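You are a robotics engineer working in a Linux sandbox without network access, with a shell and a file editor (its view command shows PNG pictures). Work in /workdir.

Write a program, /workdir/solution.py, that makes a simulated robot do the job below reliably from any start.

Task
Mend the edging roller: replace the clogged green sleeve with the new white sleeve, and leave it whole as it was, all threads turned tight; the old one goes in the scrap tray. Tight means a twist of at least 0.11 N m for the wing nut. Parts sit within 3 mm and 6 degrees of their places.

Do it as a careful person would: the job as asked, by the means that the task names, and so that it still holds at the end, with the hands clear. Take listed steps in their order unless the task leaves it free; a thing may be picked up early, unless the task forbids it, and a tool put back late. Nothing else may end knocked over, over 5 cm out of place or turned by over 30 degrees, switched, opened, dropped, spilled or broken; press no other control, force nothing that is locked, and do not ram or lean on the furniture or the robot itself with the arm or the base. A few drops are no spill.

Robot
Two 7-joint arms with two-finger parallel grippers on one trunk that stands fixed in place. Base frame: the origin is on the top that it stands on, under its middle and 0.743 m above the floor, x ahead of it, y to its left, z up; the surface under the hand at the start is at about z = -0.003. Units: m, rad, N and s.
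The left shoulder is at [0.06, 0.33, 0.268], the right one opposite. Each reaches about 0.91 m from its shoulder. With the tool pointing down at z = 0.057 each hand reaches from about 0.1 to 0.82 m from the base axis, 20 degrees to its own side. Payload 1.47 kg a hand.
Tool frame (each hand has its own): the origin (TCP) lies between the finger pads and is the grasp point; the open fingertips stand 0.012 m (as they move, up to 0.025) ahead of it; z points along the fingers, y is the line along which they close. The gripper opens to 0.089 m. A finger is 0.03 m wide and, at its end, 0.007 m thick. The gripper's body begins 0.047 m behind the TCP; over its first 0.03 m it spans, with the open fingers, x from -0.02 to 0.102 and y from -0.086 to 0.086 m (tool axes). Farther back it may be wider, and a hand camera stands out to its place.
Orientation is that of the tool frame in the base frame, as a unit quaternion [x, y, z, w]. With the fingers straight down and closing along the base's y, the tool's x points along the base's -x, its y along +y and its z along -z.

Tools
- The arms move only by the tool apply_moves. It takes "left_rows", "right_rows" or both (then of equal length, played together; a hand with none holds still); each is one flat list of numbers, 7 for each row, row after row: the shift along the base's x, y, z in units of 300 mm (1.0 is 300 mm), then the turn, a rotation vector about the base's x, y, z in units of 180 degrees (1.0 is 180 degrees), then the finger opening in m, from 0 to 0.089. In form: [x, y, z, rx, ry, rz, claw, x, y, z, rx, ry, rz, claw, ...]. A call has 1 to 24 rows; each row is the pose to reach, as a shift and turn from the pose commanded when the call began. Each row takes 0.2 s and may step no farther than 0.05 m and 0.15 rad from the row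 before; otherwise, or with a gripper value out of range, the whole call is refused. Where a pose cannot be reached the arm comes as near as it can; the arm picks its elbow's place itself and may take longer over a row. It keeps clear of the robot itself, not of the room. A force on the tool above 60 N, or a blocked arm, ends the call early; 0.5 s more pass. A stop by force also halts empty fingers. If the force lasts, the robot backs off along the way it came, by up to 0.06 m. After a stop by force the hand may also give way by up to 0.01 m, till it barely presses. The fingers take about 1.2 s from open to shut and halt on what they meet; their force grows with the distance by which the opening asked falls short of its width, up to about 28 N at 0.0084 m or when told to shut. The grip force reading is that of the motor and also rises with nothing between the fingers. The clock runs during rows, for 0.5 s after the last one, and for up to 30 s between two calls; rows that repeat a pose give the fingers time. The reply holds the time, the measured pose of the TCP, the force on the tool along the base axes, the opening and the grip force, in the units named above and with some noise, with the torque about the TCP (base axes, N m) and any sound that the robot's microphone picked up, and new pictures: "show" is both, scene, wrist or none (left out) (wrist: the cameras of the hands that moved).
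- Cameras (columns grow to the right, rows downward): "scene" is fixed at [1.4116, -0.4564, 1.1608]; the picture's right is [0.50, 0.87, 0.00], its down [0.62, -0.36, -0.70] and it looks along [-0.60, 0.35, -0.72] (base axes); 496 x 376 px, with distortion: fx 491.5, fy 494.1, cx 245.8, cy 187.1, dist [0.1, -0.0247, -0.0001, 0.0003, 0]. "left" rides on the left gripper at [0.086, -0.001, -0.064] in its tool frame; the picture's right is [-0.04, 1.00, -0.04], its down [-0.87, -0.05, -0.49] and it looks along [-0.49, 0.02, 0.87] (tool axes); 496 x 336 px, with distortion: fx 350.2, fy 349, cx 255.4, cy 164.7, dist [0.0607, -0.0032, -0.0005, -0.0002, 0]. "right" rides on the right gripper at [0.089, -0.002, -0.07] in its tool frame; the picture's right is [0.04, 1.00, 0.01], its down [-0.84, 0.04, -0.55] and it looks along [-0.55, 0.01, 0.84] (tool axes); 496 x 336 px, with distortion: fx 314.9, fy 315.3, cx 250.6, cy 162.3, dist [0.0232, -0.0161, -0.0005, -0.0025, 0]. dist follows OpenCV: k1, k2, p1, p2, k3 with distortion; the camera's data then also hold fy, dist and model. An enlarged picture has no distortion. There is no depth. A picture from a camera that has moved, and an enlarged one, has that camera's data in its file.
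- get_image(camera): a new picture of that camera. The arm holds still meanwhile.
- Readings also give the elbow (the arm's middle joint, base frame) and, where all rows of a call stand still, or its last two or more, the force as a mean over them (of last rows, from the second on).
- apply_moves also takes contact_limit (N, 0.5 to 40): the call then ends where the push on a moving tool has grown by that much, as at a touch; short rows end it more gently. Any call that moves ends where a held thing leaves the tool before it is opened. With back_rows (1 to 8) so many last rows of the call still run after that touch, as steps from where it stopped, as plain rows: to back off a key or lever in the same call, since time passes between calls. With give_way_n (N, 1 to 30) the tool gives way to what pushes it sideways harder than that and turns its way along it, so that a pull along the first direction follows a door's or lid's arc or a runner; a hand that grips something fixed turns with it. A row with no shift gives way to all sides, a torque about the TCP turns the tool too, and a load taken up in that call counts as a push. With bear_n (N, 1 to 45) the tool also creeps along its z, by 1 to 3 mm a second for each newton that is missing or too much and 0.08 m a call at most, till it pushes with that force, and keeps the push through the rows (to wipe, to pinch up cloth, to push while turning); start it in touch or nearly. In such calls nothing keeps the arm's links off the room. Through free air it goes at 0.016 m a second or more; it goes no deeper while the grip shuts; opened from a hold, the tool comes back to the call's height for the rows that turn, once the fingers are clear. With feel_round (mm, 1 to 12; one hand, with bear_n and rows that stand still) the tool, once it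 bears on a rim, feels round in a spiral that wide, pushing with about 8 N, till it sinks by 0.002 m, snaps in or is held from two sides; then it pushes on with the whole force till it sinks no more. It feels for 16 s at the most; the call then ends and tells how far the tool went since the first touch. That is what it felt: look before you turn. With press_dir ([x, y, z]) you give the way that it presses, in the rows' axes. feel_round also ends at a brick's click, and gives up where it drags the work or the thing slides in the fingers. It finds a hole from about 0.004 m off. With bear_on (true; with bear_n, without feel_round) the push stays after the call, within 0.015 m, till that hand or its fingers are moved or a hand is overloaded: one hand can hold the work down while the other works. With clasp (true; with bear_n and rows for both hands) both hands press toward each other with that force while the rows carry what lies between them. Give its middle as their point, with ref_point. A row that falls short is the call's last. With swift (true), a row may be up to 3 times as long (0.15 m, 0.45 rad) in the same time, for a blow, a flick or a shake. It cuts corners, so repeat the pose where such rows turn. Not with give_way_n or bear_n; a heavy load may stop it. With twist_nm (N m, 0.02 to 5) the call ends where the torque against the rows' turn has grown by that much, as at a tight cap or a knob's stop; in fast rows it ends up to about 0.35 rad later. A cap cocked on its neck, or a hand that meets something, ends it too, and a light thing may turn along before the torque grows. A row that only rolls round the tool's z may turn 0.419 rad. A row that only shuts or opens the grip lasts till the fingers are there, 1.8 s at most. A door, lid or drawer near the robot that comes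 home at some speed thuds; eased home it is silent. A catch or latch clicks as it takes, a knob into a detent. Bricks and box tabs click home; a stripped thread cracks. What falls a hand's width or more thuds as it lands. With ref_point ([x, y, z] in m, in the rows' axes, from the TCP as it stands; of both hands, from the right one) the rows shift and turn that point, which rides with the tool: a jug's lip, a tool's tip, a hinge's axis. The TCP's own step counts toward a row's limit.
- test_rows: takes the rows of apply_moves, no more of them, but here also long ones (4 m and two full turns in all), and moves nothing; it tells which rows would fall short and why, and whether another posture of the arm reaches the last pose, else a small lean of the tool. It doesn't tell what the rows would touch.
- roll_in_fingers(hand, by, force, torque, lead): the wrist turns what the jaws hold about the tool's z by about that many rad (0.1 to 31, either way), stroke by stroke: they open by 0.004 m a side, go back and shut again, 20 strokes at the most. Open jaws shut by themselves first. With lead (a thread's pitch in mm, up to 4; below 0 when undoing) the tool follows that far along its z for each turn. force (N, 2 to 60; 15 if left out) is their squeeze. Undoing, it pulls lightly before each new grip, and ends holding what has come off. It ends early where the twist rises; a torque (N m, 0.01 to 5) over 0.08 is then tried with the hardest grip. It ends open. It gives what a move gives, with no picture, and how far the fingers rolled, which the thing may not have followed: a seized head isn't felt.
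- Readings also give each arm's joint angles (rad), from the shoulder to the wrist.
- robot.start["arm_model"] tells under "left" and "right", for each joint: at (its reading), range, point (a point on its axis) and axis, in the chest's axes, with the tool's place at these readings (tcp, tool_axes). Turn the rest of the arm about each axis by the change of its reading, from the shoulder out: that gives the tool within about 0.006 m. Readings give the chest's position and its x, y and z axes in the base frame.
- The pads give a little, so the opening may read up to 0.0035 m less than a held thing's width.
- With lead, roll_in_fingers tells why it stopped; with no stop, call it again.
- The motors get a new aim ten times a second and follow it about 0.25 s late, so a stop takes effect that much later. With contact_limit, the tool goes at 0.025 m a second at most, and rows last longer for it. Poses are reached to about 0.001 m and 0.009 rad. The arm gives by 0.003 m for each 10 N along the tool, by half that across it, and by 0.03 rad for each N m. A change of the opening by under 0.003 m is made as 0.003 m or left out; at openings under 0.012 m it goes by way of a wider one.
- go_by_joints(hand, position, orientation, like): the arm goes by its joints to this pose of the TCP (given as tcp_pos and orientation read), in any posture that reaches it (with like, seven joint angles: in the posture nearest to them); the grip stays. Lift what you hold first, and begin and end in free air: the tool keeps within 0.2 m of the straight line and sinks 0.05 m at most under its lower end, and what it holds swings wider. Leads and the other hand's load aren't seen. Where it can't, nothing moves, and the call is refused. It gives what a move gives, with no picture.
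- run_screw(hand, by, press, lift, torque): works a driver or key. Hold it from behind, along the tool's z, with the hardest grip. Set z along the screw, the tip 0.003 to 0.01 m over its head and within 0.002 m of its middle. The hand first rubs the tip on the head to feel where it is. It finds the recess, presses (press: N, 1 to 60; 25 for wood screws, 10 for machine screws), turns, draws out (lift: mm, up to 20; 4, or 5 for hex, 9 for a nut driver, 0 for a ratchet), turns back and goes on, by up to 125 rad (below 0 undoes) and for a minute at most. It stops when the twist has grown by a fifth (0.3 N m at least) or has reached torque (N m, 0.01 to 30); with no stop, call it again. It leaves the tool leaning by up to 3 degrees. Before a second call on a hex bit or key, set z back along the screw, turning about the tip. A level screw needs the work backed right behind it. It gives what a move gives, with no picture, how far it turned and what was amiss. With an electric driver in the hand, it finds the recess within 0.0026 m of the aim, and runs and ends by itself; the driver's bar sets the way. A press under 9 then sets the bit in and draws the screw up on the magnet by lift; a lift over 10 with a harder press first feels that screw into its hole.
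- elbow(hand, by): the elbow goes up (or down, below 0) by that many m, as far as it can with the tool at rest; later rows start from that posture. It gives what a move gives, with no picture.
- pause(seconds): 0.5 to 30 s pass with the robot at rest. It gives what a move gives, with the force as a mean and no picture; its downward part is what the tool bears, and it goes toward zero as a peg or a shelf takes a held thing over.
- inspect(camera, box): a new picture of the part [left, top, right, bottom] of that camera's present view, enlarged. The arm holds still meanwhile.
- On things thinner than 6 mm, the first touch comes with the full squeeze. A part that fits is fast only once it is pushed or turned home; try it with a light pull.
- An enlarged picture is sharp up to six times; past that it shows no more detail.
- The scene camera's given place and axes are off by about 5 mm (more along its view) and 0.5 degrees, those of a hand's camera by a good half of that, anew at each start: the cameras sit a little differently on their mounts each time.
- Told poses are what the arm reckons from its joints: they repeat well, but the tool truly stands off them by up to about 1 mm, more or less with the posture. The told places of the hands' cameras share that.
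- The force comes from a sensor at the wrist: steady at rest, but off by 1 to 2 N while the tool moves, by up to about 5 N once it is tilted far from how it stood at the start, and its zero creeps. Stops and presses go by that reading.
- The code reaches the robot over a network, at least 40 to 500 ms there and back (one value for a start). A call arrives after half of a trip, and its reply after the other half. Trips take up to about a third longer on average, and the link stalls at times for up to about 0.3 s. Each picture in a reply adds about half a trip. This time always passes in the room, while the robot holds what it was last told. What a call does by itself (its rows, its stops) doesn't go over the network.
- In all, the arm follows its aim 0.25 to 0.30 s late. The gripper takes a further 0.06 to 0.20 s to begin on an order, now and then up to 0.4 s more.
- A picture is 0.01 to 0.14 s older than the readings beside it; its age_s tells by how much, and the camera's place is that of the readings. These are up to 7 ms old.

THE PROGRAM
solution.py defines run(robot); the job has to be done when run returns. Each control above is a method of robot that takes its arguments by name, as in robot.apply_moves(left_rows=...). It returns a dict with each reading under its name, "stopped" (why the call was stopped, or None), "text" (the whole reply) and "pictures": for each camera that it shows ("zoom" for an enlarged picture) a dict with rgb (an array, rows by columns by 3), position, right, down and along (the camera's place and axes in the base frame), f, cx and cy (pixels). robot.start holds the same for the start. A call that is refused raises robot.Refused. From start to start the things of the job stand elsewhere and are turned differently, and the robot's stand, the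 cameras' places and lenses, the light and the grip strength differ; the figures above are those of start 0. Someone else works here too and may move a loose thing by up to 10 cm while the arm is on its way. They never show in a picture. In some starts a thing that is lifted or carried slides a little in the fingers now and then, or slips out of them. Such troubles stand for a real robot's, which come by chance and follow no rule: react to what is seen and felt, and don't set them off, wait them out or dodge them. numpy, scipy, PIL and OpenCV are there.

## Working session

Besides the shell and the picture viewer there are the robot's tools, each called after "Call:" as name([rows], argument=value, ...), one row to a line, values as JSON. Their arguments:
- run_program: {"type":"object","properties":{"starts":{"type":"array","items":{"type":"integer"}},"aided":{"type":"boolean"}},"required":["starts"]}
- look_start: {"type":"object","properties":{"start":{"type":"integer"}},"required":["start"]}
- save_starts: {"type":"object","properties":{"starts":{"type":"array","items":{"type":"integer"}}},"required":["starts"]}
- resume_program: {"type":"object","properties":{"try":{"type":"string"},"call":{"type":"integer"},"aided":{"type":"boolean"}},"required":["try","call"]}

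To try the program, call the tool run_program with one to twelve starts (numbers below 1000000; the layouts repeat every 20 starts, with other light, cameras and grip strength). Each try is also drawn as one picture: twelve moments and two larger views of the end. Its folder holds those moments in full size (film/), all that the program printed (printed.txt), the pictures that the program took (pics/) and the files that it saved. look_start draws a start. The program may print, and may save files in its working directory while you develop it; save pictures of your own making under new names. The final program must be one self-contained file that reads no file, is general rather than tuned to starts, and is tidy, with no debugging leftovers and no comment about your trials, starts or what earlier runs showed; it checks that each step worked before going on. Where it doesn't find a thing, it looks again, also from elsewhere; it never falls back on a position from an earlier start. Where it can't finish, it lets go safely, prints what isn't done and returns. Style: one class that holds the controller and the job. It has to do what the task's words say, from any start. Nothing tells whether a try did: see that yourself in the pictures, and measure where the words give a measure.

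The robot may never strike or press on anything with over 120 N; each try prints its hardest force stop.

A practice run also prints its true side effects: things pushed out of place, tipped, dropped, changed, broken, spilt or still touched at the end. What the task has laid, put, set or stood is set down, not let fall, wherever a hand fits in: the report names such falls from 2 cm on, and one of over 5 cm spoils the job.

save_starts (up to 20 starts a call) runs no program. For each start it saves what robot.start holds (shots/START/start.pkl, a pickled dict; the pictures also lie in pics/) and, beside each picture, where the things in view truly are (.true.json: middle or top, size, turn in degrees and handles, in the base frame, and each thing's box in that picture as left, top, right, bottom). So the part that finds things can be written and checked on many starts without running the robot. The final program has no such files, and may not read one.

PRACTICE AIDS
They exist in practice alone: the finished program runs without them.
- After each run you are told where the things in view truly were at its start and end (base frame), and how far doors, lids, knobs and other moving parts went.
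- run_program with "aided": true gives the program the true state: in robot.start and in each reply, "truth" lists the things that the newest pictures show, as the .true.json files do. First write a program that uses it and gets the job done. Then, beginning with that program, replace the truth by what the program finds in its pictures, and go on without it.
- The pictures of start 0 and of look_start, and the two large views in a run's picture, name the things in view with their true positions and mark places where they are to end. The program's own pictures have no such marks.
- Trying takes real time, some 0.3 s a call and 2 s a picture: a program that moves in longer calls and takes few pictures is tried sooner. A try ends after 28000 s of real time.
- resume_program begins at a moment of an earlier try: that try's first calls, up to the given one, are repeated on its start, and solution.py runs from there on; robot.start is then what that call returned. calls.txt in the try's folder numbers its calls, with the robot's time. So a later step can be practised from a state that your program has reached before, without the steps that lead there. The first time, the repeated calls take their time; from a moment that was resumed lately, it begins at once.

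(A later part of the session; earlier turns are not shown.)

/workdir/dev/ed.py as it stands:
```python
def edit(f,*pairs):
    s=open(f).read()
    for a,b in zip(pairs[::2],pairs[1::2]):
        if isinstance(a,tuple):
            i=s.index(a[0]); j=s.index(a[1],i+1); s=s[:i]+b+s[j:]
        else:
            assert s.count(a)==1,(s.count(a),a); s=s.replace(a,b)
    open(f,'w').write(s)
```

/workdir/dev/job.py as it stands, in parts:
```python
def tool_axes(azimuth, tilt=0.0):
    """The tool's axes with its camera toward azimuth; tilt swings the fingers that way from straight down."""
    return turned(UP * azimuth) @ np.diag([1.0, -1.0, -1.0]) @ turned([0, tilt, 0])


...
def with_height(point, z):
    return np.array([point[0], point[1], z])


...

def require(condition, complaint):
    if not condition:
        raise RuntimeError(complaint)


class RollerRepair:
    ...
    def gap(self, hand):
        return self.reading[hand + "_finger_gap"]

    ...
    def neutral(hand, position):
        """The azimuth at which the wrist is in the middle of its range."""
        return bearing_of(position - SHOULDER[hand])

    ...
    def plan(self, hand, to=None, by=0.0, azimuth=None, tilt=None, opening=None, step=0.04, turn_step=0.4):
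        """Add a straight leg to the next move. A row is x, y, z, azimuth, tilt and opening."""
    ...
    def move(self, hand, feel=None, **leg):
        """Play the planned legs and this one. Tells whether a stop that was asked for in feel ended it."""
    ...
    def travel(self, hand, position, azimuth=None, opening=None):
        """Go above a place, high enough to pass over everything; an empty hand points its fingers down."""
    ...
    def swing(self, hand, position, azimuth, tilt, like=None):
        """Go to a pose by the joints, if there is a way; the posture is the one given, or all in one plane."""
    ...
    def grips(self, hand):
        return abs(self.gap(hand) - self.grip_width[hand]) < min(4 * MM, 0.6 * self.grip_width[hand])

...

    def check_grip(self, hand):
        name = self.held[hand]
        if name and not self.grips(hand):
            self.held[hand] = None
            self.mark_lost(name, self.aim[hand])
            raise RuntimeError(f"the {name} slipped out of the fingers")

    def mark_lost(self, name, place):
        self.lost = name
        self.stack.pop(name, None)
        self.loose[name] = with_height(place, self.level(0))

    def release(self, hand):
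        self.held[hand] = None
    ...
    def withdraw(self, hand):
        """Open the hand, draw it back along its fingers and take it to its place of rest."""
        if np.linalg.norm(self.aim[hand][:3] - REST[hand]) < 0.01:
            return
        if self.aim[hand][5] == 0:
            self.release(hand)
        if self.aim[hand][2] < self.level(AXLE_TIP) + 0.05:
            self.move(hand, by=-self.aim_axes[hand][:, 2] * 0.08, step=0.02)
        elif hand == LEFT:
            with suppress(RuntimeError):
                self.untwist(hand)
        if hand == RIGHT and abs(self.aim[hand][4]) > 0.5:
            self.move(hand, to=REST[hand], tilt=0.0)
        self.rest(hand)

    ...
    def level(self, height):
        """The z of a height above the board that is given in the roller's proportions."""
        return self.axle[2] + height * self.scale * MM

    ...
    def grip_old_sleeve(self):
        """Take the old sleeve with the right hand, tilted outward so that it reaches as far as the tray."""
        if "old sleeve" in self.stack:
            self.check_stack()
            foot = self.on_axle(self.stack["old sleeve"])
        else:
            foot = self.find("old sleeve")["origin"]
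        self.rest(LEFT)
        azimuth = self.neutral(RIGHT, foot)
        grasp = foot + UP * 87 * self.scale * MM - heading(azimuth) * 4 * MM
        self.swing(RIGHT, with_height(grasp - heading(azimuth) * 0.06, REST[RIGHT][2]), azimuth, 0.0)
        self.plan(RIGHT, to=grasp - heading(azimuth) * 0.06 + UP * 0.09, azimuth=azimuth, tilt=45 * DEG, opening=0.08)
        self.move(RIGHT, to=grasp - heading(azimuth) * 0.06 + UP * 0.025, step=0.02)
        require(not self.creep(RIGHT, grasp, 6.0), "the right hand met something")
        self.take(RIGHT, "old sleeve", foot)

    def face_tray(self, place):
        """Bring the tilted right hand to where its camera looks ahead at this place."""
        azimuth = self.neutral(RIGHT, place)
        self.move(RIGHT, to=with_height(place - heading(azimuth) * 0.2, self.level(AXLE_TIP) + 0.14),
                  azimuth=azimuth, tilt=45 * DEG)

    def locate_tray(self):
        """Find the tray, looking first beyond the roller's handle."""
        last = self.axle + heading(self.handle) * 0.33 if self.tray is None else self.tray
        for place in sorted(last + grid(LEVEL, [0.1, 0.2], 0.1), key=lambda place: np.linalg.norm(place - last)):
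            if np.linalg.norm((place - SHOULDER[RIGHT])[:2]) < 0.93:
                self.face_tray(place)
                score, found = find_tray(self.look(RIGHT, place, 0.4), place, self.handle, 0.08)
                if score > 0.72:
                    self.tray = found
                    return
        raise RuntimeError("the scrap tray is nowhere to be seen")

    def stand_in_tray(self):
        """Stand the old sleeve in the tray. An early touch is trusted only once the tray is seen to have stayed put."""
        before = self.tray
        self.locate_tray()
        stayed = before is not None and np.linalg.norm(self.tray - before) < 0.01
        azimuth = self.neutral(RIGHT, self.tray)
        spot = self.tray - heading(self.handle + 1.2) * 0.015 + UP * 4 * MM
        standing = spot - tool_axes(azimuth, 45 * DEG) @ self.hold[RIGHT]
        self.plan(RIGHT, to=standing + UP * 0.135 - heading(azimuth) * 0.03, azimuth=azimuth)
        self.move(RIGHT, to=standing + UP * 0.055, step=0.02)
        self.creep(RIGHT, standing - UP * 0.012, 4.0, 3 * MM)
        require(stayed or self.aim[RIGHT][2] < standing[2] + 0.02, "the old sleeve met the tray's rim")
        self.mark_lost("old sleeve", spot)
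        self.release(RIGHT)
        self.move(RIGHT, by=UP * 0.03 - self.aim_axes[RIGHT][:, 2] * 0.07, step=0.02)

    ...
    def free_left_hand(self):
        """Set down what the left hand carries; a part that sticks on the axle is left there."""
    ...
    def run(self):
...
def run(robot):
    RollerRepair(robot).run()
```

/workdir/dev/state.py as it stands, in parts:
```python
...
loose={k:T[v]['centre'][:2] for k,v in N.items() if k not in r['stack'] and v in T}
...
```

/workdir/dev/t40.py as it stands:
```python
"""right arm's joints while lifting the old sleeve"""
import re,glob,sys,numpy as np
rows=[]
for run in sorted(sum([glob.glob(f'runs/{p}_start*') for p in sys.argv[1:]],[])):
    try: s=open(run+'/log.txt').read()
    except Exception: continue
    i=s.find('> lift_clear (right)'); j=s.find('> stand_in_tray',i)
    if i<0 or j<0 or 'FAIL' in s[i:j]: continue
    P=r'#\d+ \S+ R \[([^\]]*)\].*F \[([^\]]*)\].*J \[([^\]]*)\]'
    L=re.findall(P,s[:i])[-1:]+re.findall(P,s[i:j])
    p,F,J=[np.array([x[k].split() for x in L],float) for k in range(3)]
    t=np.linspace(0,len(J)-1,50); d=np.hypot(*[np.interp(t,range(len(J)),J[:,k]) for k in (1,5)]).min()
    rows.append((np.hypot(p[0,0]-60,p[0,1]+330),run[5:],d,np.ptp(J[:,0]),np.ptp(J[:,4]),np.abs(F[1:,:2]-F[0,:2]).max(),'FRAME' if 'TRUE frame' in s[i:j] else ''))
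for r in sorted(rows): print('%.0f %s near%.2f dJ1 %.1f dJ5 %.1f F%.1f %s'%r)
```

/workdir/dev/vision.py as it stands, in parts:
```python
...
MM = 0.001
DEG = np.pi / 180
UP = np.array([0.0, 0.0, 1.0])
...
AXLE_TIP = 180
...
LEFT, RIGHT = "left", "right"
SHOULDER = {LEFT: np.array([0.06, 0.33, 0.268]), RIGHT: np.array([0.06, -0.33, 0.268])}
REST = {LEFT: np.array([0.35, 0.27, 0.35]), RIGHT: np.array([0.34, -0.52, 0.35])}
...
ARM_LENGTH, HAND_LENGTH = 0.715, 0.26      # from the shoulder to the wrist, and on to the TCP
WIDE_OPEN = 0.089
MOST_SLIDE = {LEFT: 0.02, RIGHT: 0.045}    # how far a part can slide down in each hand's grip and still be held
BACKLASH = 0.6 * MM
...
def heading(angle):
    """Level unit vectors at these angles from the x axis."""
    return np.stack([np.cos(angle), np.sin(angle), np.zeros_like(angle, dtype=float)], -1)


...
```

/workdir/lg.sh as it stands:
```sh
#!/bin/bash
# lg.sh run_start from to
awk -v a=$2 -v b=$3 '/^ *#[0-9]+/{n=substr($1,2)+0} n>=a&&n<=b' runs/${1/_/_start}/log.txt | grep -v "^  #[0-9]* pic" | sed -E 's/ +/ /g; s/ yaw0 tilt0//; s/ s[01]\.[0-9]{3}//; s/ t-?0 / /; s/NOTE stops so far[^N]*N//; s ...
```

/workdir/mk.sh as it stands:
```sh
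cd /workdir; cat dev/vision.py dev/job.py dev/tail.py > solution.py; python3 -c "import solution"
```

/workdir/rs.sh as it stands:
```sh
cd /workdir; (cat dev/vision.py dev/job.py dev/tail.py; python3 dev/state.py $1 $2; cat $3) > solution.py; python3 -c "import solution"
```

```bash
cd /workdir; python3 - <<'E'
import sys; sys.path.insert(0,'dev')
from ed import edit
edit('dev/vision.py','RIGHT: 0.045}','RIGHT: 0.035}')
edit('dev/job.py',
'def require(condition','''def reaching_tilt(place):
    """The tilt that the right hand needs to reach a place; more would make the arm singular over the roller."""
    distance = np.linalg.norm((place - SHOULDER[RIGHT])[:2])
    return np.arcsin(np.clip((distance + 0.015 - ARM_LENGTH) / HAND_LENGTH, 0.45, 0.7))


def require(condition''',
'abs(self.aim[hand][4]) > 0.5:','abs(self.aim[hand][4]) > 0.4:',
'''        grasp = foot + UP * 87 * self.scale * MM - heading(azimuth) * 4 * MM
        self.swing(RIGHT, with_height(grasp - heading(azimuth) * 0.06, REST[RIGHT][2]), azimuth, 0.0)
        self.plan(RIGHT, to=grasp - heading(azimuth) * 0.06 + UP * 0.09, azimuth=azimuth, tilt=45 * DEG, opening=0.08)
        self.move(RIGHT, to=grasp - heading(azimuth) * 0.06 + UP * 0.025, step=0.02)
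''','''        grasp = foot + UP * 94 * self.scale * MM - heading(azimuth) * 0.011
        behind = grasp - heading(azimuth) * 0.05
        self.swing(RIGHT, with_height(behind, REST[RIGHT][2]), azimuth, 0.0)
        self.plan(RIGHT, to=behind + UP * 0.09, azimuth=azimuth, tilt=reaching_tilt(self.likely_tray()), opening=0.08)
        self.move(RIGHT, to=behind + UP * 0.035, step=0.02)
''',
'''    def face_tray(self, place):''','''    def likely_tray(self):
        """Where the tray was seen last; before that, beyond the roller's handle."""
        return self.axle + heading(self.handle) * 0.33 if self.tray is None else self.tray

    def face_tray(self, place):''',
'heading(azimuth) * 0.2, self.level(AXLE_TIP) + 0.14)','heading(azimuth) * 0.22, self.level(AXLE_TIP) + 0.14)',
'''        """Find the tray, looking first beyond the roller's handle."""
        last = self.axle + heading(self.handle) * 0.33 if self.tray is None else self.tray
''','''        """Find the tray, looking first at its likely place and then round that."""
        last = self.likely_tray()
''',
'''        azimuth = self.neutral(RIGHT, self.tray)
''','''        azimuth, tilt = self.neutral(RIGHT, self.tray), reaching_tilt(self.tray)
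''',
'tool_axes(azimuth, 45 * DEG) @ self.hold[RIGHT]','tool_axes(azimuth, tilt) @ self.hold[RIGHT]',
'heading(azimuth) * 0.03, azimuth=azimuth)','heading(azimuth) * 0.03, azimuth=azimuth, tilt=tilt)')
E
./mk.sh
```

```text
(no output)
```

Call:
run_program(starts=[201,181,182,187,189,200], aided=true)

```text
start 201: the program ran to its end; ended at 818 s after 453 calls; force stops 0; side effects: none; picture: runs/029_start201/film.png
truly, at the start (base frame, m): new white sleeve middle [0.388, 0.12, 0.05], turned 138.0 degrees; grey inner hub middle [0.527, -0.012, 0.043], turned -5.0 degrees; black end plug middle [0.527, -0.012, 0.134], turned -5.0 degrees; yellow edge guard middle [0.527, -0.012, 0.152], turned -5.0 degrees; brass spacer middle [0.527, -0.012, 0.162], turned -5.0 degrees; wing nut middle [0.527, -0.012, 0.177], turned -5.0 degrees; clogged green sleeve middle [0.527, -0.012, 0.088], turned -5.0 degrees; roller scrap top [0.856, -0.042, 0.005], turned -5.0 degrees; repair board middle [0.558, -0.015, -0.002], turned -5.0 degrees; clamped roller frame middle [0.625, -0.021, 0.09], turned -5.0 degrees
truly, at the end (base frame, m): new white sleeve middle [0.525, -0.012, 0.087], turned 138.0 degrees; grey inner hub middle [0.524, -0.012, 0.043], turned -6.0 degrees; black end plug middle [0.525, -0.012, 0.134], turned -113.0 degrees; yellow edge guard middle [0.525, -0.012, 0.151], turned -41.0 degrees; brass spacer middle [0.525, -0.012, 0.162], turned 127.0 degrees; wing nut middle [0.525, -0.012, 0.177], turned 97.0 degrees; clogged green sleeve middle [0.84, -0.063, 0.054], turned -19.0 degrees
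calls 453 pics 126 real 1379 cpu 49

start 181: the program ran to its end; ended at 850 s after 429 calls; force stops 0; side effects: none; picture: runs/029_start181/film.png
truly, at the start (base frame, m): new white sleeve middle [0.388, 0.12, 0.05], turned 138.0 degrees; black end plug middle [0.527, -0.012, 0.134], turned -5.0 degrees; yellow edge guard middle [0.527, -0.012, 0.152], turned -5.0 degrees; brass spacer middle [0.527, -0.012, 0.162], turned -5.0 degrees; wing nut middle [0.527, -0.012, 0.177], turned -5.0 degrees; clogged green sleeve middle [0.527, -0.012, 0.088], turned -5.0 degrees; roller scrap top [0.856, -0.042, 0.005], turned -5.0 degrees; repair board middle [0.558, -0.015, -0.002], turned -5.0 degrees
truly, at the end (base frame, m): new white sleeve middle [0.527, -0.012, 0.087], turned 138.0 degrees; yellow edge guard middle [0.527, -0.012, 0.151], turned -41.0 degrees; brass spacer middle [0.527, -0.012, 0.162], turned 123.0 degrees; wing nut middle [0.527, -0.012, 0.177], turned 96.0 degrees; clogged green sleeve middle [0.843, -0.061, 0.054], turned -20.0 degrees; roller scrap top [0.858, -0.041, 0.005], turned -5.0 degrees
#246 the plug has been moved
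calls 429 pics 92 real 1332 cpu 32

start 182: the program ran to its end; ended at 832 s after 465 calls; force stops 0; side effects: none; picture: runs/029_start182/film.png
truly, at the start (base frame, m): new white sleeve middle [0.273, 0.141, 0.055], turned 131.0 degrees; black end plug middle [0.381, 0.025, 0.14], turned 5.0 degrees; yellow edge guard middle [0.381, 0.025, 0.157], turned 5.0 degrees; brass spacer middle [0.381, 0.025, 0.168], turned 5.0 degrees; wing nut middle [0.381, 0.025, 0.183], turned 5.0 degrees; clogged green sleeve middle [0.381, 0.025, 0.093], turned 5.0 degrees; roller scrap top [0.706, 0.056, 0.01], turned 5.0 degrees; clamped roller frame middle [0.48, 0.035, 0.095], turned 5.0 degrees; repair board middle [0.415, 0.029, 0.003], turned 5.0 degrees
truly, at the end (base frame, m): new white sleeve middle [0.381, 0.025, 0.093], turned 130.0 degrees; black end plug middle [0.381, 0.025, 0.14], turned 137.0 degrees; yellow edge guard middle [0.381, 0.025, 0.157], turned -5.0 degrees; brass spacer middle [0.381, 0.025, 0.168], turned -20.0 degrees; wing nut middle [0.381, 0.026, 0.183], turned 143.0 degrees; clogged green sleeve middle [0.694, 0.036, 0.059], turned -17.0 degrees; roller scrap top [0.706, 0.056, 0.01], turned 5.0 degrees; clamped roller frame middle [0.48, 0.035, 0.095], turned 5.0 degrees; repair board middle [0.415, 0.028, 0.003], turned 5.0 degrees
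calls 465 pics 122 real 1322 cpu 48

start 187: the program ran to its end; ended at 758 s after 382 calls; force stops 0; side effects: none; picture: runs/029_start187/film.png
truly, at the start (base frame, m): new white sleeve middle [0.329, 0.144, 0.044], turned 171.0 degrees; black end plug middle [0.48, 0.028, 0.125], turned 4.0 degrees; yellow edge guard middle [0.48, 0.028, 0.142], turned 4.0 degrees; brass spacer middle [0.48, 0.028, 0.152], turned 4.0 degrees; wing nut middle [0.48, 0.028, 0.168], turned -18.0 degrees; clogged green sleeve middle [0.48, 0.028, 0.08], turned 4.0 degrees; roller scrap top [0.811, 0.049, 0.0], turned 4.0 degrees; repair board middle [0.507, 0.029, -0.007], turned 4.0 degrees; clamped roller frame middle [0.575, 0.034, 0.082], turned 4.0 degrees
truly, at the end (base frame, m): new white sleeve middle [0.479, 0.027, 0.08], turned 171.0 degrees; black end plug middle [0.479, 0.027, 0.125], turned -86.0 degrees; yellow edge guard middle [0.479, 0.028, 0.142], turned -45.0 degrees; brass spacer middle [0.479, 0.027, 0.152], turned -39.0 degrees; wing nut middle [0.479, 0.028, 0.167], turned 10.0 degrees; clogged green sleeve middle [0.801, 0.027, 0.048], turned -10.0 degrees; roller scrap top [0.811, 0.049, 0.0], turned 4.0 degrees
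calls 382 pics 82 real 1206 cpu 31

start 189: the program ran to its end; ended at 1349 s after 567 calls; force stops 0; side effects: none; picture: runs/029_start189/film.png
truly, at the start (base frame, m): new white sleeve middle [0.441, 0.085, 0.055], turned -31.0 degrees; black end plug middle [0.508, -0.041, 0.143], turned -4.0 degrees; yellow edge guard middle [0.508, -0.041, 0.161], turned -4.0 degrees; brass spacer middle [0.508, -0.041, 0.171], turned -4.0 degrees; wing nut middle [0.508, -0.041, 0.188], turned -50.0 degrees; clogged green sleeve middle [0.508, -0.041, 0.094], turned -4.0 degrees; roller scrap top [0.842, -0.062, 0.008], turned -4.0 degrees
truly, at the end (base frame, m): new white sleeve middle [0.508, -0.04, 0.094], turned -30.0 degrees; yellow edge guard middle [0.508, -0.04, 0.16], turned -57.0 degrees; brass spacer middle [0.508, -0.041, 0.171], turned -47.0 degrees; wing nut middle [0.508, -0.04, 0.188], turned -34.0 degrees; clogged green sleeve middle [0.829, -0.079, 0.059], turned -17.0 degrees; roller scrap top [0.842, -0.062, 0.008], turned -4.0 degrees
#169 the plug slipped out of the fingers
#338 the nut slipped out of the fingers
#390 the nut slipped out of the fingers
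calls 567 pics 155 real 2043 cpu 270

start 200: the program ran to its end; ended at 773 s after 404 calls; force stops 0; side effects: none; picture: runs/029_start200/film.png
truly, at the start (base frame, m): new white sleeve middle [0.406, 0.105, 0.056], turned 150.0 degrees; yellow edge guard middle [0.438, -0.009, 0.166], turned -4.0 degrees; brass spacer middle [0.438, -0.009, 0.178], turned -4.0 degrees; wing nut middle [0.438, -0.009, 0.196], turned 153.0 degrees; clogged green sleeve middle [0.438, -0.009, 0.097], turned -4.0 degrees; roller scrap top [0.781, -0.034, 0.007], turned -4.0 degrees
truly, at the end (base frame, m): new white sleeve middle [0.437, -0.008, 0.097], turned 150.0 degrees; yellow edge guard middle [0.437, -0.008, 0.166], turned -54.0 degrees; brass spacer middle [0.437, -0.008, 0.178], turned 125.0 degrees; wing nut middle [0.437, -0.008, 0.194], turned 4.0 degrees; clogged green sleeve middle [0.772, -0.048, 0.06], turned -22.0 degrees; roller scrap top [0.781, -0.034, 0.007], turned -4.0 degrees
#222 the plug has been moved
calls 404 pics 87 real 1128 cpu 29
```

```bash
cd /workdir; python3 dev/t40.py 029; for s in 201 181 182 187 189 200; do grep -h -E "^   tray|sight \(old" runs/029_start$s/log.txt | sed -E 's/ +/ /g; s/.*-> //' | tr '\n' ' '; echo; done; for s in 201 181; do awk '/> grip_old_sleeve/{f=1} f&&/> sleeve_in_tray/{exit} f' runs/029_start$s/log.txt | grep -E " R \[|TRUE" | sed -E 's/ +/ /g; s/stopped in row.*//' | cut -c1-200; echo; done; ./lg.sh 029_189 335 339; ./lg.sh 029_189 380 392
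```

```text
469 029_start182 near0.14 dJ1 0.0 dJ5 0.0 F0.3 
484 029_start200 near0.20 dJ1 0.0 dJ5 0.0 F0.5 
522 029_start189 near0.14 dJ1 0.0 dJ5 0.0 F0.1 
540 029_start187 near0.14 dJ1 0.1 dJ5 0.1 F0.2 
553 029_start181 near0.11 dJ1 0.0 dJ5 0.0 F0.2 
555 029_start201 near0.11 dJ1 0.0 dJ5 0.0 F0.3 
 tray (0.9265 [847.6 -48. 1. ]) at[839.8 -65.3 5. ] yaw-0 tilt0 q0.84 s0.983 sc0.57 0.55 
 tray (0.9351 [848.1 -47.8 0.9]) at[842. -64.6 4.9] yaw0 tilt0 q0.81 s0.989 sc0.53 0.42 
 tray (0.9324 [696.8 50.2 5.5]) at[692.4 34.7 9.5] yaw-2 tilt0 q0.94 s0.993 sc0.61 0.55 
 tray (0.9163 [804.7 40.9 -4.2]) at[800. 22.7 -0.2] yaw-6 tilt0 q0.92 s0.952 sc0.62 0.58 
 tray (0.9029 [833.3 -65. 3.9]) at[827.2 -79.1 7.9] yaw-9 tilt0 q0.95 s1.026 sc0.57 0.5 
 tray (0.9344 [777.3 -34.1 2.8]) at[771.8 -45.4 6.8] yaw0 tilt0 q0.84 s1.073 sc0.55 0.56 
 #249 410s R [477.4 -47.3 349.8] az34 t-0 F [ 0.4 0.2 -0.5] Tz 0.0 gap 73.3 J [ 0.5 0.1 0.1 1.6 -0. 1.5 0. ]
 #250 413s R [477.4 -45.5 165.4] az34 t35 F [ 0.1 0.1 -0.4] Tz 0.02 gap 80.0 J [ 0.6 -0. 0. 2.6 0. -0. -0. ]
 #251 416s R [518.6 -17.2 130.5] az34 t35 F [ 0.4 0.2 -0.7] Tz 0.02 gap 80.0 J [ 0.6 0.2 0. 2.4 0. -0.1 -0. ]
 #252 418s R [518.5 -17.2 130.4] az34 t35 F [ 0. 0.1 -0.2] Tz 0.01 gap 53.1 J [ 0.6 0.2 0. 2.4 0. -0.1 -0. ]
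 #253 422s R [518.2 -17.2 220.3] az34 t35 F [ 0.3 0.2 -1.4] Tz 0.02 gap 53.1 J [ 0.6 -0. 0. 2.3 0. 0.2 -0. ]
 TRUE old sleeve [527. -12. 128.] yaw -6.0 tilt 0
 #254 426s R [518.5 -17.2 304.9] az34 t35 F [ 0.2 -0.1 -1.4] Tz 0.04 gap 53.1 J [ 0.6 -0.1 0. 2.2 0. 0.4 -0. ]
 TRUE old sleeve [527. -12. 212.] yaw -6.0 tilt 0
 #255 428s R [ 650.5 -113.2 318.1] az20 t45 F [ 0.2 0.3 -1.4] Tz -0.01 gap 53.1 J [ 0.5 0.1 -0.1 2.1 0. 0.2 -0. ]
 TRUE old sleeve [ 667. -108. 222.] yaw -20.0 tilt 10
 #257 431s R [835.9 -63.7 152.4] az20 t32 F [ 0.2 0.2 -1.5] Tz 0.0 gap 53.1 J [ 0.4 1. -0.1 0.9 0.1 0.6 -0.1]
 TRUE old sleeve [844. -62. 57.] yaw -20.0 tilt 3
 #258 436s R [836.3 -63.7 99.2] az20 t32 F [0.3 0.2 0.1] Tz 0.0 gap 53.1 STOP J [ 0.4 1.1 -0.1 0.9 0.1 0.5 -0.1]
 TRUE old sleeve [844. -61. 5.] yaw -20.0 tilt 3
 #259 437s R [835.1 -63.4 99.3] az20 t32 F [ 0.2 0.1 -0.5] Tz 0.01 gap 73.3 J [ 0.4 1.1 -0.1 0.9 0.1 0.6 -0.1]
 TRUE old sleeve [841. -63. 5.] yaw -19.0 tilt 0
 #260 439s R [800.9 -75.6 189. ] az20 t32 F [ 0.4 0.3 -0.2] Tz -0.01 gap 73.3 J [ 0.4 0.8 -0.1 1.2 0.1 0.6 -0.1]

 #196 391s R [476.2 -48. 350.1] az34 t-0 F [-0.1 0.5 -0.7] Tz 0.01 gap 73.2 J [ 0.5 0.1 0.1 1.6 -0. 1.5 0. ]
 #197 394s R [476. -46.2 165.7] az34 t34 F [ 0. 0.4 -0.9] Tz -0.02 gap 80.0 J [ 0.6 -0. 0. 2.6 0. 0. -0. ]
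 #198 398s R [516.7 -17.9 130.5] az34 t34 F [-0.2 0.6 -0.8] Tz -0.05 gap 80.0 J [ 0.6 0.2 0. 2.4 0. -0.1 -0. ]
 #199 400s R [516.6 -18.1 130.4] az34 t34 F [-0.2 0.5 -0.6] Tz -0.04 gap 53.2 J [ 0.6 0.2 0. 2.4 0. -0.1 -0. ]
 TRUE old sleeve [526. -11. 38.] yaw -5.0 tilt 0
 #200 405s R [517.2 -17.9 220.6] az34 t34 F [-0.1 0.3 -1.3] Tz -0.02 gap 53.2 J [ 0.6 -0. 0. 2.3 0. 0.2 -0. ]
 TRUE old sleeve [527. -11. 128.] yaw -5.0 tilt 0
 #201 409s R [517.2 -18. 305.4] az34 t34 F [ 0. 0.6 -1.1] Tz -0.03 gap 53.2 J [ 0.6 -0.1 0. 2.2 0. 0.5 -0. ]
 TRUE old sleeve [527. -11. 213.] yaw -5.0 tilt 0
 #202 411s R [ 648.6 -116.3 318.6] az20 t45 F [-0.3 0.7 -1.6] Tz -0.08 gap 53.2 J [ 0.4 0.1 -0.1 2.1 0. 0.2 -0. ]
 TRUE old sleeve [ 667. -109. 223.] yaw -20.0 tilt 11
 TRUE hub [527. -12. 34.] yaw -5.0 tilt 0
 #204 414s R [833.9 -64.1 152.7] az19 t32 F [-0.3 0.3 -1.9] Tz -0.02 gap 53.2 J [ 0.4 1. -0.1 0.9 0.1 0.6 -0.1]
 TRUE old sleeve [844. -61. 58.] yaw -20.0 tilt 2
 #205 419s R [834.4 -63.6 98.5] az19 t32 F [ 0.6 0.6 -0.4] Tz -0.03 gap 53.2 STOP J [ 0.4 1.1 -0.1 1. 0.1 0.5 -0.1]
 TRUE old sleeve [844. -60. 5.] yaw -20.0 tilt 2
 #206 420s R [834.5 -63.5 98.6] az20 t32 F [ 0.2 0.5 -0.4] Tz -0.02 gap 73.2 J [ 0.4 1.1 -0.1 1. 0.1 0.5 -0.1]
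 TRUE old sleeve [843. -61. 5.] yaw -20.0 tilt 0
 #207 422s R [800. -76.2 188.1] az20 t32 F [ 0.4 0.5 -0.5] Tz -0.02 gap 73.2 J [ 0.4 0.8 -0.1 1.2 0.1 0.6 -0.1]

 #335 694s L [ 452.6 -138.6 42.1] az-112 F [ 0.3 0.1 -0.5] Tz 0.01 gap 27.5 
 = sight (nut [ 452.2 -138.1 9.8]x1 0.04 0.7) -> at[ 452.3 -138.3 3.9] yaw68 tilt0 q0.83 sc0.49 0.49
 #337 697s L [ 452.6 -138.5 42.2] az-112 F [ 0.3 -0.1 -0.4] Tz 0.01 gap 3.2 
 #338 698s L [ 452.7 -138.4 175.3] az-112 F [ 0. -0.6 -0.6] Tz 0.0 gap 0.0 STOP NOTE : the held thing left the tool
 TRUE nut [ 476. -152. -2.] yaw -125.0 tilt 90
> mark_lost (nut [ 452.7 -138.4 175.3 -1960.6 1.1 0. ])
FAIL #338 bring the nut slipped out of the fingers
> free_left_hand ()
 #339 700s L [ 452.7 -138.4 175.4] az-112 F [-0.1 -0.6 -0.9] Tz 0.0 gap 20.0 
 #380 778s L [ 470. -150. 299.3] az40 F [ 0.5 -0.3 -0.2] Tz 0.0 gap 88.7 J [ 0.9 0.6 -0. 1. 0. 1.5 1.6]
 #381 779s L [ 469.7 -150.2 249.7] az40 F [ 0.1 -0.4 -0.2] Tz 0.02 gap 88.7 
 = sight (nut [ 470.1 -150.7 1.7]x90) -> at[ 465.7 -147. 1.7] yaw55 tilt90 q0.58 sc0.34 0.33
 = examine (nut at[ 468.2 -145.2 11.1] yaw53 tilt90 q0.50 sc0.32) -> at[ 467.3 -145.6 10.8] yaw55 tilt90 q0.44 s1.027 
> is_other_sleeve (nut at[ 467.3 -145.6 10.8] yaw55 tilt90 q0.44)
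> stand_up (nut at[ 467.3 -145.6 11.1] yaw55 tilt90 q0.44)
 #384 783s L [ 477.9 -153.3 248.4] az-35 F [ 0.2 -0.2 -0.3] Tz 0.02 gap 52.7 
> pinch (nut [ 477.8 -152.9 11.1])
 #385 788s L [ 477.8 -152.8 145.6] az-35 F [ 0.2 -0.5 -0.4] Tz 0.01 gap 52.7 
 #386 793s L [ 477.6 -152.8 47.5] az-35 F [ 0. -0.2 -0.2] Tz 0.01 gap 52.7 
 #387 797s L [ 477.6 -153.1 26. ] az-35 F [-0.2 -0.1 0.2] Tz -0.01 gap 52.7 STOP
 #388 798s L [ 477.6 -153.3 28. ] az-35 F [ 0.4 -0.2 -0.6] Tz 0.01 gap 52.7 
 #389 799s L [ 477.9 -152.4 28.4] az-35 F [ 0.1 -0.3 -0.1] Tz 0.02 gap 37.5 
 = free_spot (left nut 1.117) -> ([ 322.3 -130. 3.9] -1.833) 
 #390 804s L [ 322.7 -129.8 303.8] az-105 F [ 0.1 -0.3 -0.7] Tz 0.01 gap 13.5 
 TRUE nut [ 324. -126. 271.] yaw -30.0 tilt 86
> mark_lost (nut [ 322.3 -130. 303.9 -1832.6 0. 0. ])
FAIL #390 stand_up the nut slipped out of the fingers
> free_left_hand ()
 #391 805s L [ 322.7 -129.7 303.7] az-105 F [ 0.1 -0.3 -0.5] Tz 0.01 gap 33.5 NOTE heard: thud
 TRUE nut [221. -2. 4.] yaw 71.0 tilt 0
 #392 810s L [349.7 269.5 349.5] az-12 F [ 0.2 -0.1 -0.5] Tz 0.02 gap 33.5 
> find_lost ()
> find_on_axle (nut)
```

```bash
cd /workdir; python3 - <<'E'
import sys; sys.path.insert(0,'dev')
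from ed import edit
edit('dev/job.py',
('    def check_grip(self, hand):','    def mark_lost'),
'''    def check_grip(self, hand):
        """Fail if the held part has left the fingers, or has shifted in them and needs to be set down."""
        name = self.held[hand]
        if not name or self.grips(hand):
            return
        if self.gap(hand) > 1.5 * MM and not self.reading["stopped"]:
            self.grip_width[hand] = self.gap(hand)
            raise RuntimeError(f"the {name} has shifted in the fingers")
        self.held[hand] = None
        self.mark_lost(name, self.aim[hand])
        raise RuntimeError(f"the {name} slipped out of the fingers")

''')
E
cat > dev/e10.py <<'E'
def _test(job):
    job.scrapped=True; job.tray=job.loose.pop('old sleeve'); job.loose={}
    job.aim[LEFT][5]=0; job.held[LEFT]='nut'; job.grip_width[LEFT]=0.037; job.hold[LEFT]=np.array([0,0,0.0173])
    try: job.travel(LEFT,np.array([.3223,-.130,.3039]),-1.8326); print('no shift'); job.grip_width[LEFT]=0.05; job.check_grip(LEFT)
    except RuntimeError: pass
    job.free_left_hand(); job.run()
E
./rs.sh 029_189 389 dev/e10.py
```

```text
(no output)
```

Call:
resume_program(try="029_start189", call=389, aided=true)

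```text
start 189: the program ran to its end; ended at 1086 s after 142 calls; force stops 0; side effects: none; picture: runs/030_start189/film.png
truly, at the start (base frame, m): new white sleeve middle [0.441, 0.085, 0.055], turned -31.0 degrees; black end plug middle [0.508, -0.041, 0.143], turned -4.0 degrees; yellow edge guard middle [0.508, -0.041, 0.161], turned -4.0 degrees; brass spacer middle [0.508, -0.041, 0.171], turned -4.0 degrees; wing nut middle [0.508, -0.041, 0.188], turned -50.0 degrees; clogged green sleeve middle [0.508, -0.041, 0.094], turned -4.0 degrees; roller scrap top [0.842, -0.062, 0.008], turned -4.0 degrees
truly, at the end (base frame, m): new white sleeve middle [0.508, -0.036, 0.094], turned -31.0 degrees; yellow edge guard middle [0.509, -0.036, 0.16], turned -58.0 degrees; brass spacer middle [0.508, -0.035, 0.171], turned -48.0 degrees; wing nut middle [0.54, -0.111, 0.014], turned 180.0 degrees; clogged green sleeve middle [0.829, -0.079, 0.059], turned -17.0 degrees; roller scrap top [0.842, -0.062, 0.008], turned -4.0 degrees
#67 the wing nut is not on the axle
#97 the left hand cannot reach its place
#110 the left hand cannot reach its place
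#123 the left hand cannot reach its place
#139 the left hand cannot reach its place
Stopped, as the left hand cannot reach its place. Not done: fit the nut, tighten and check the nut.
```

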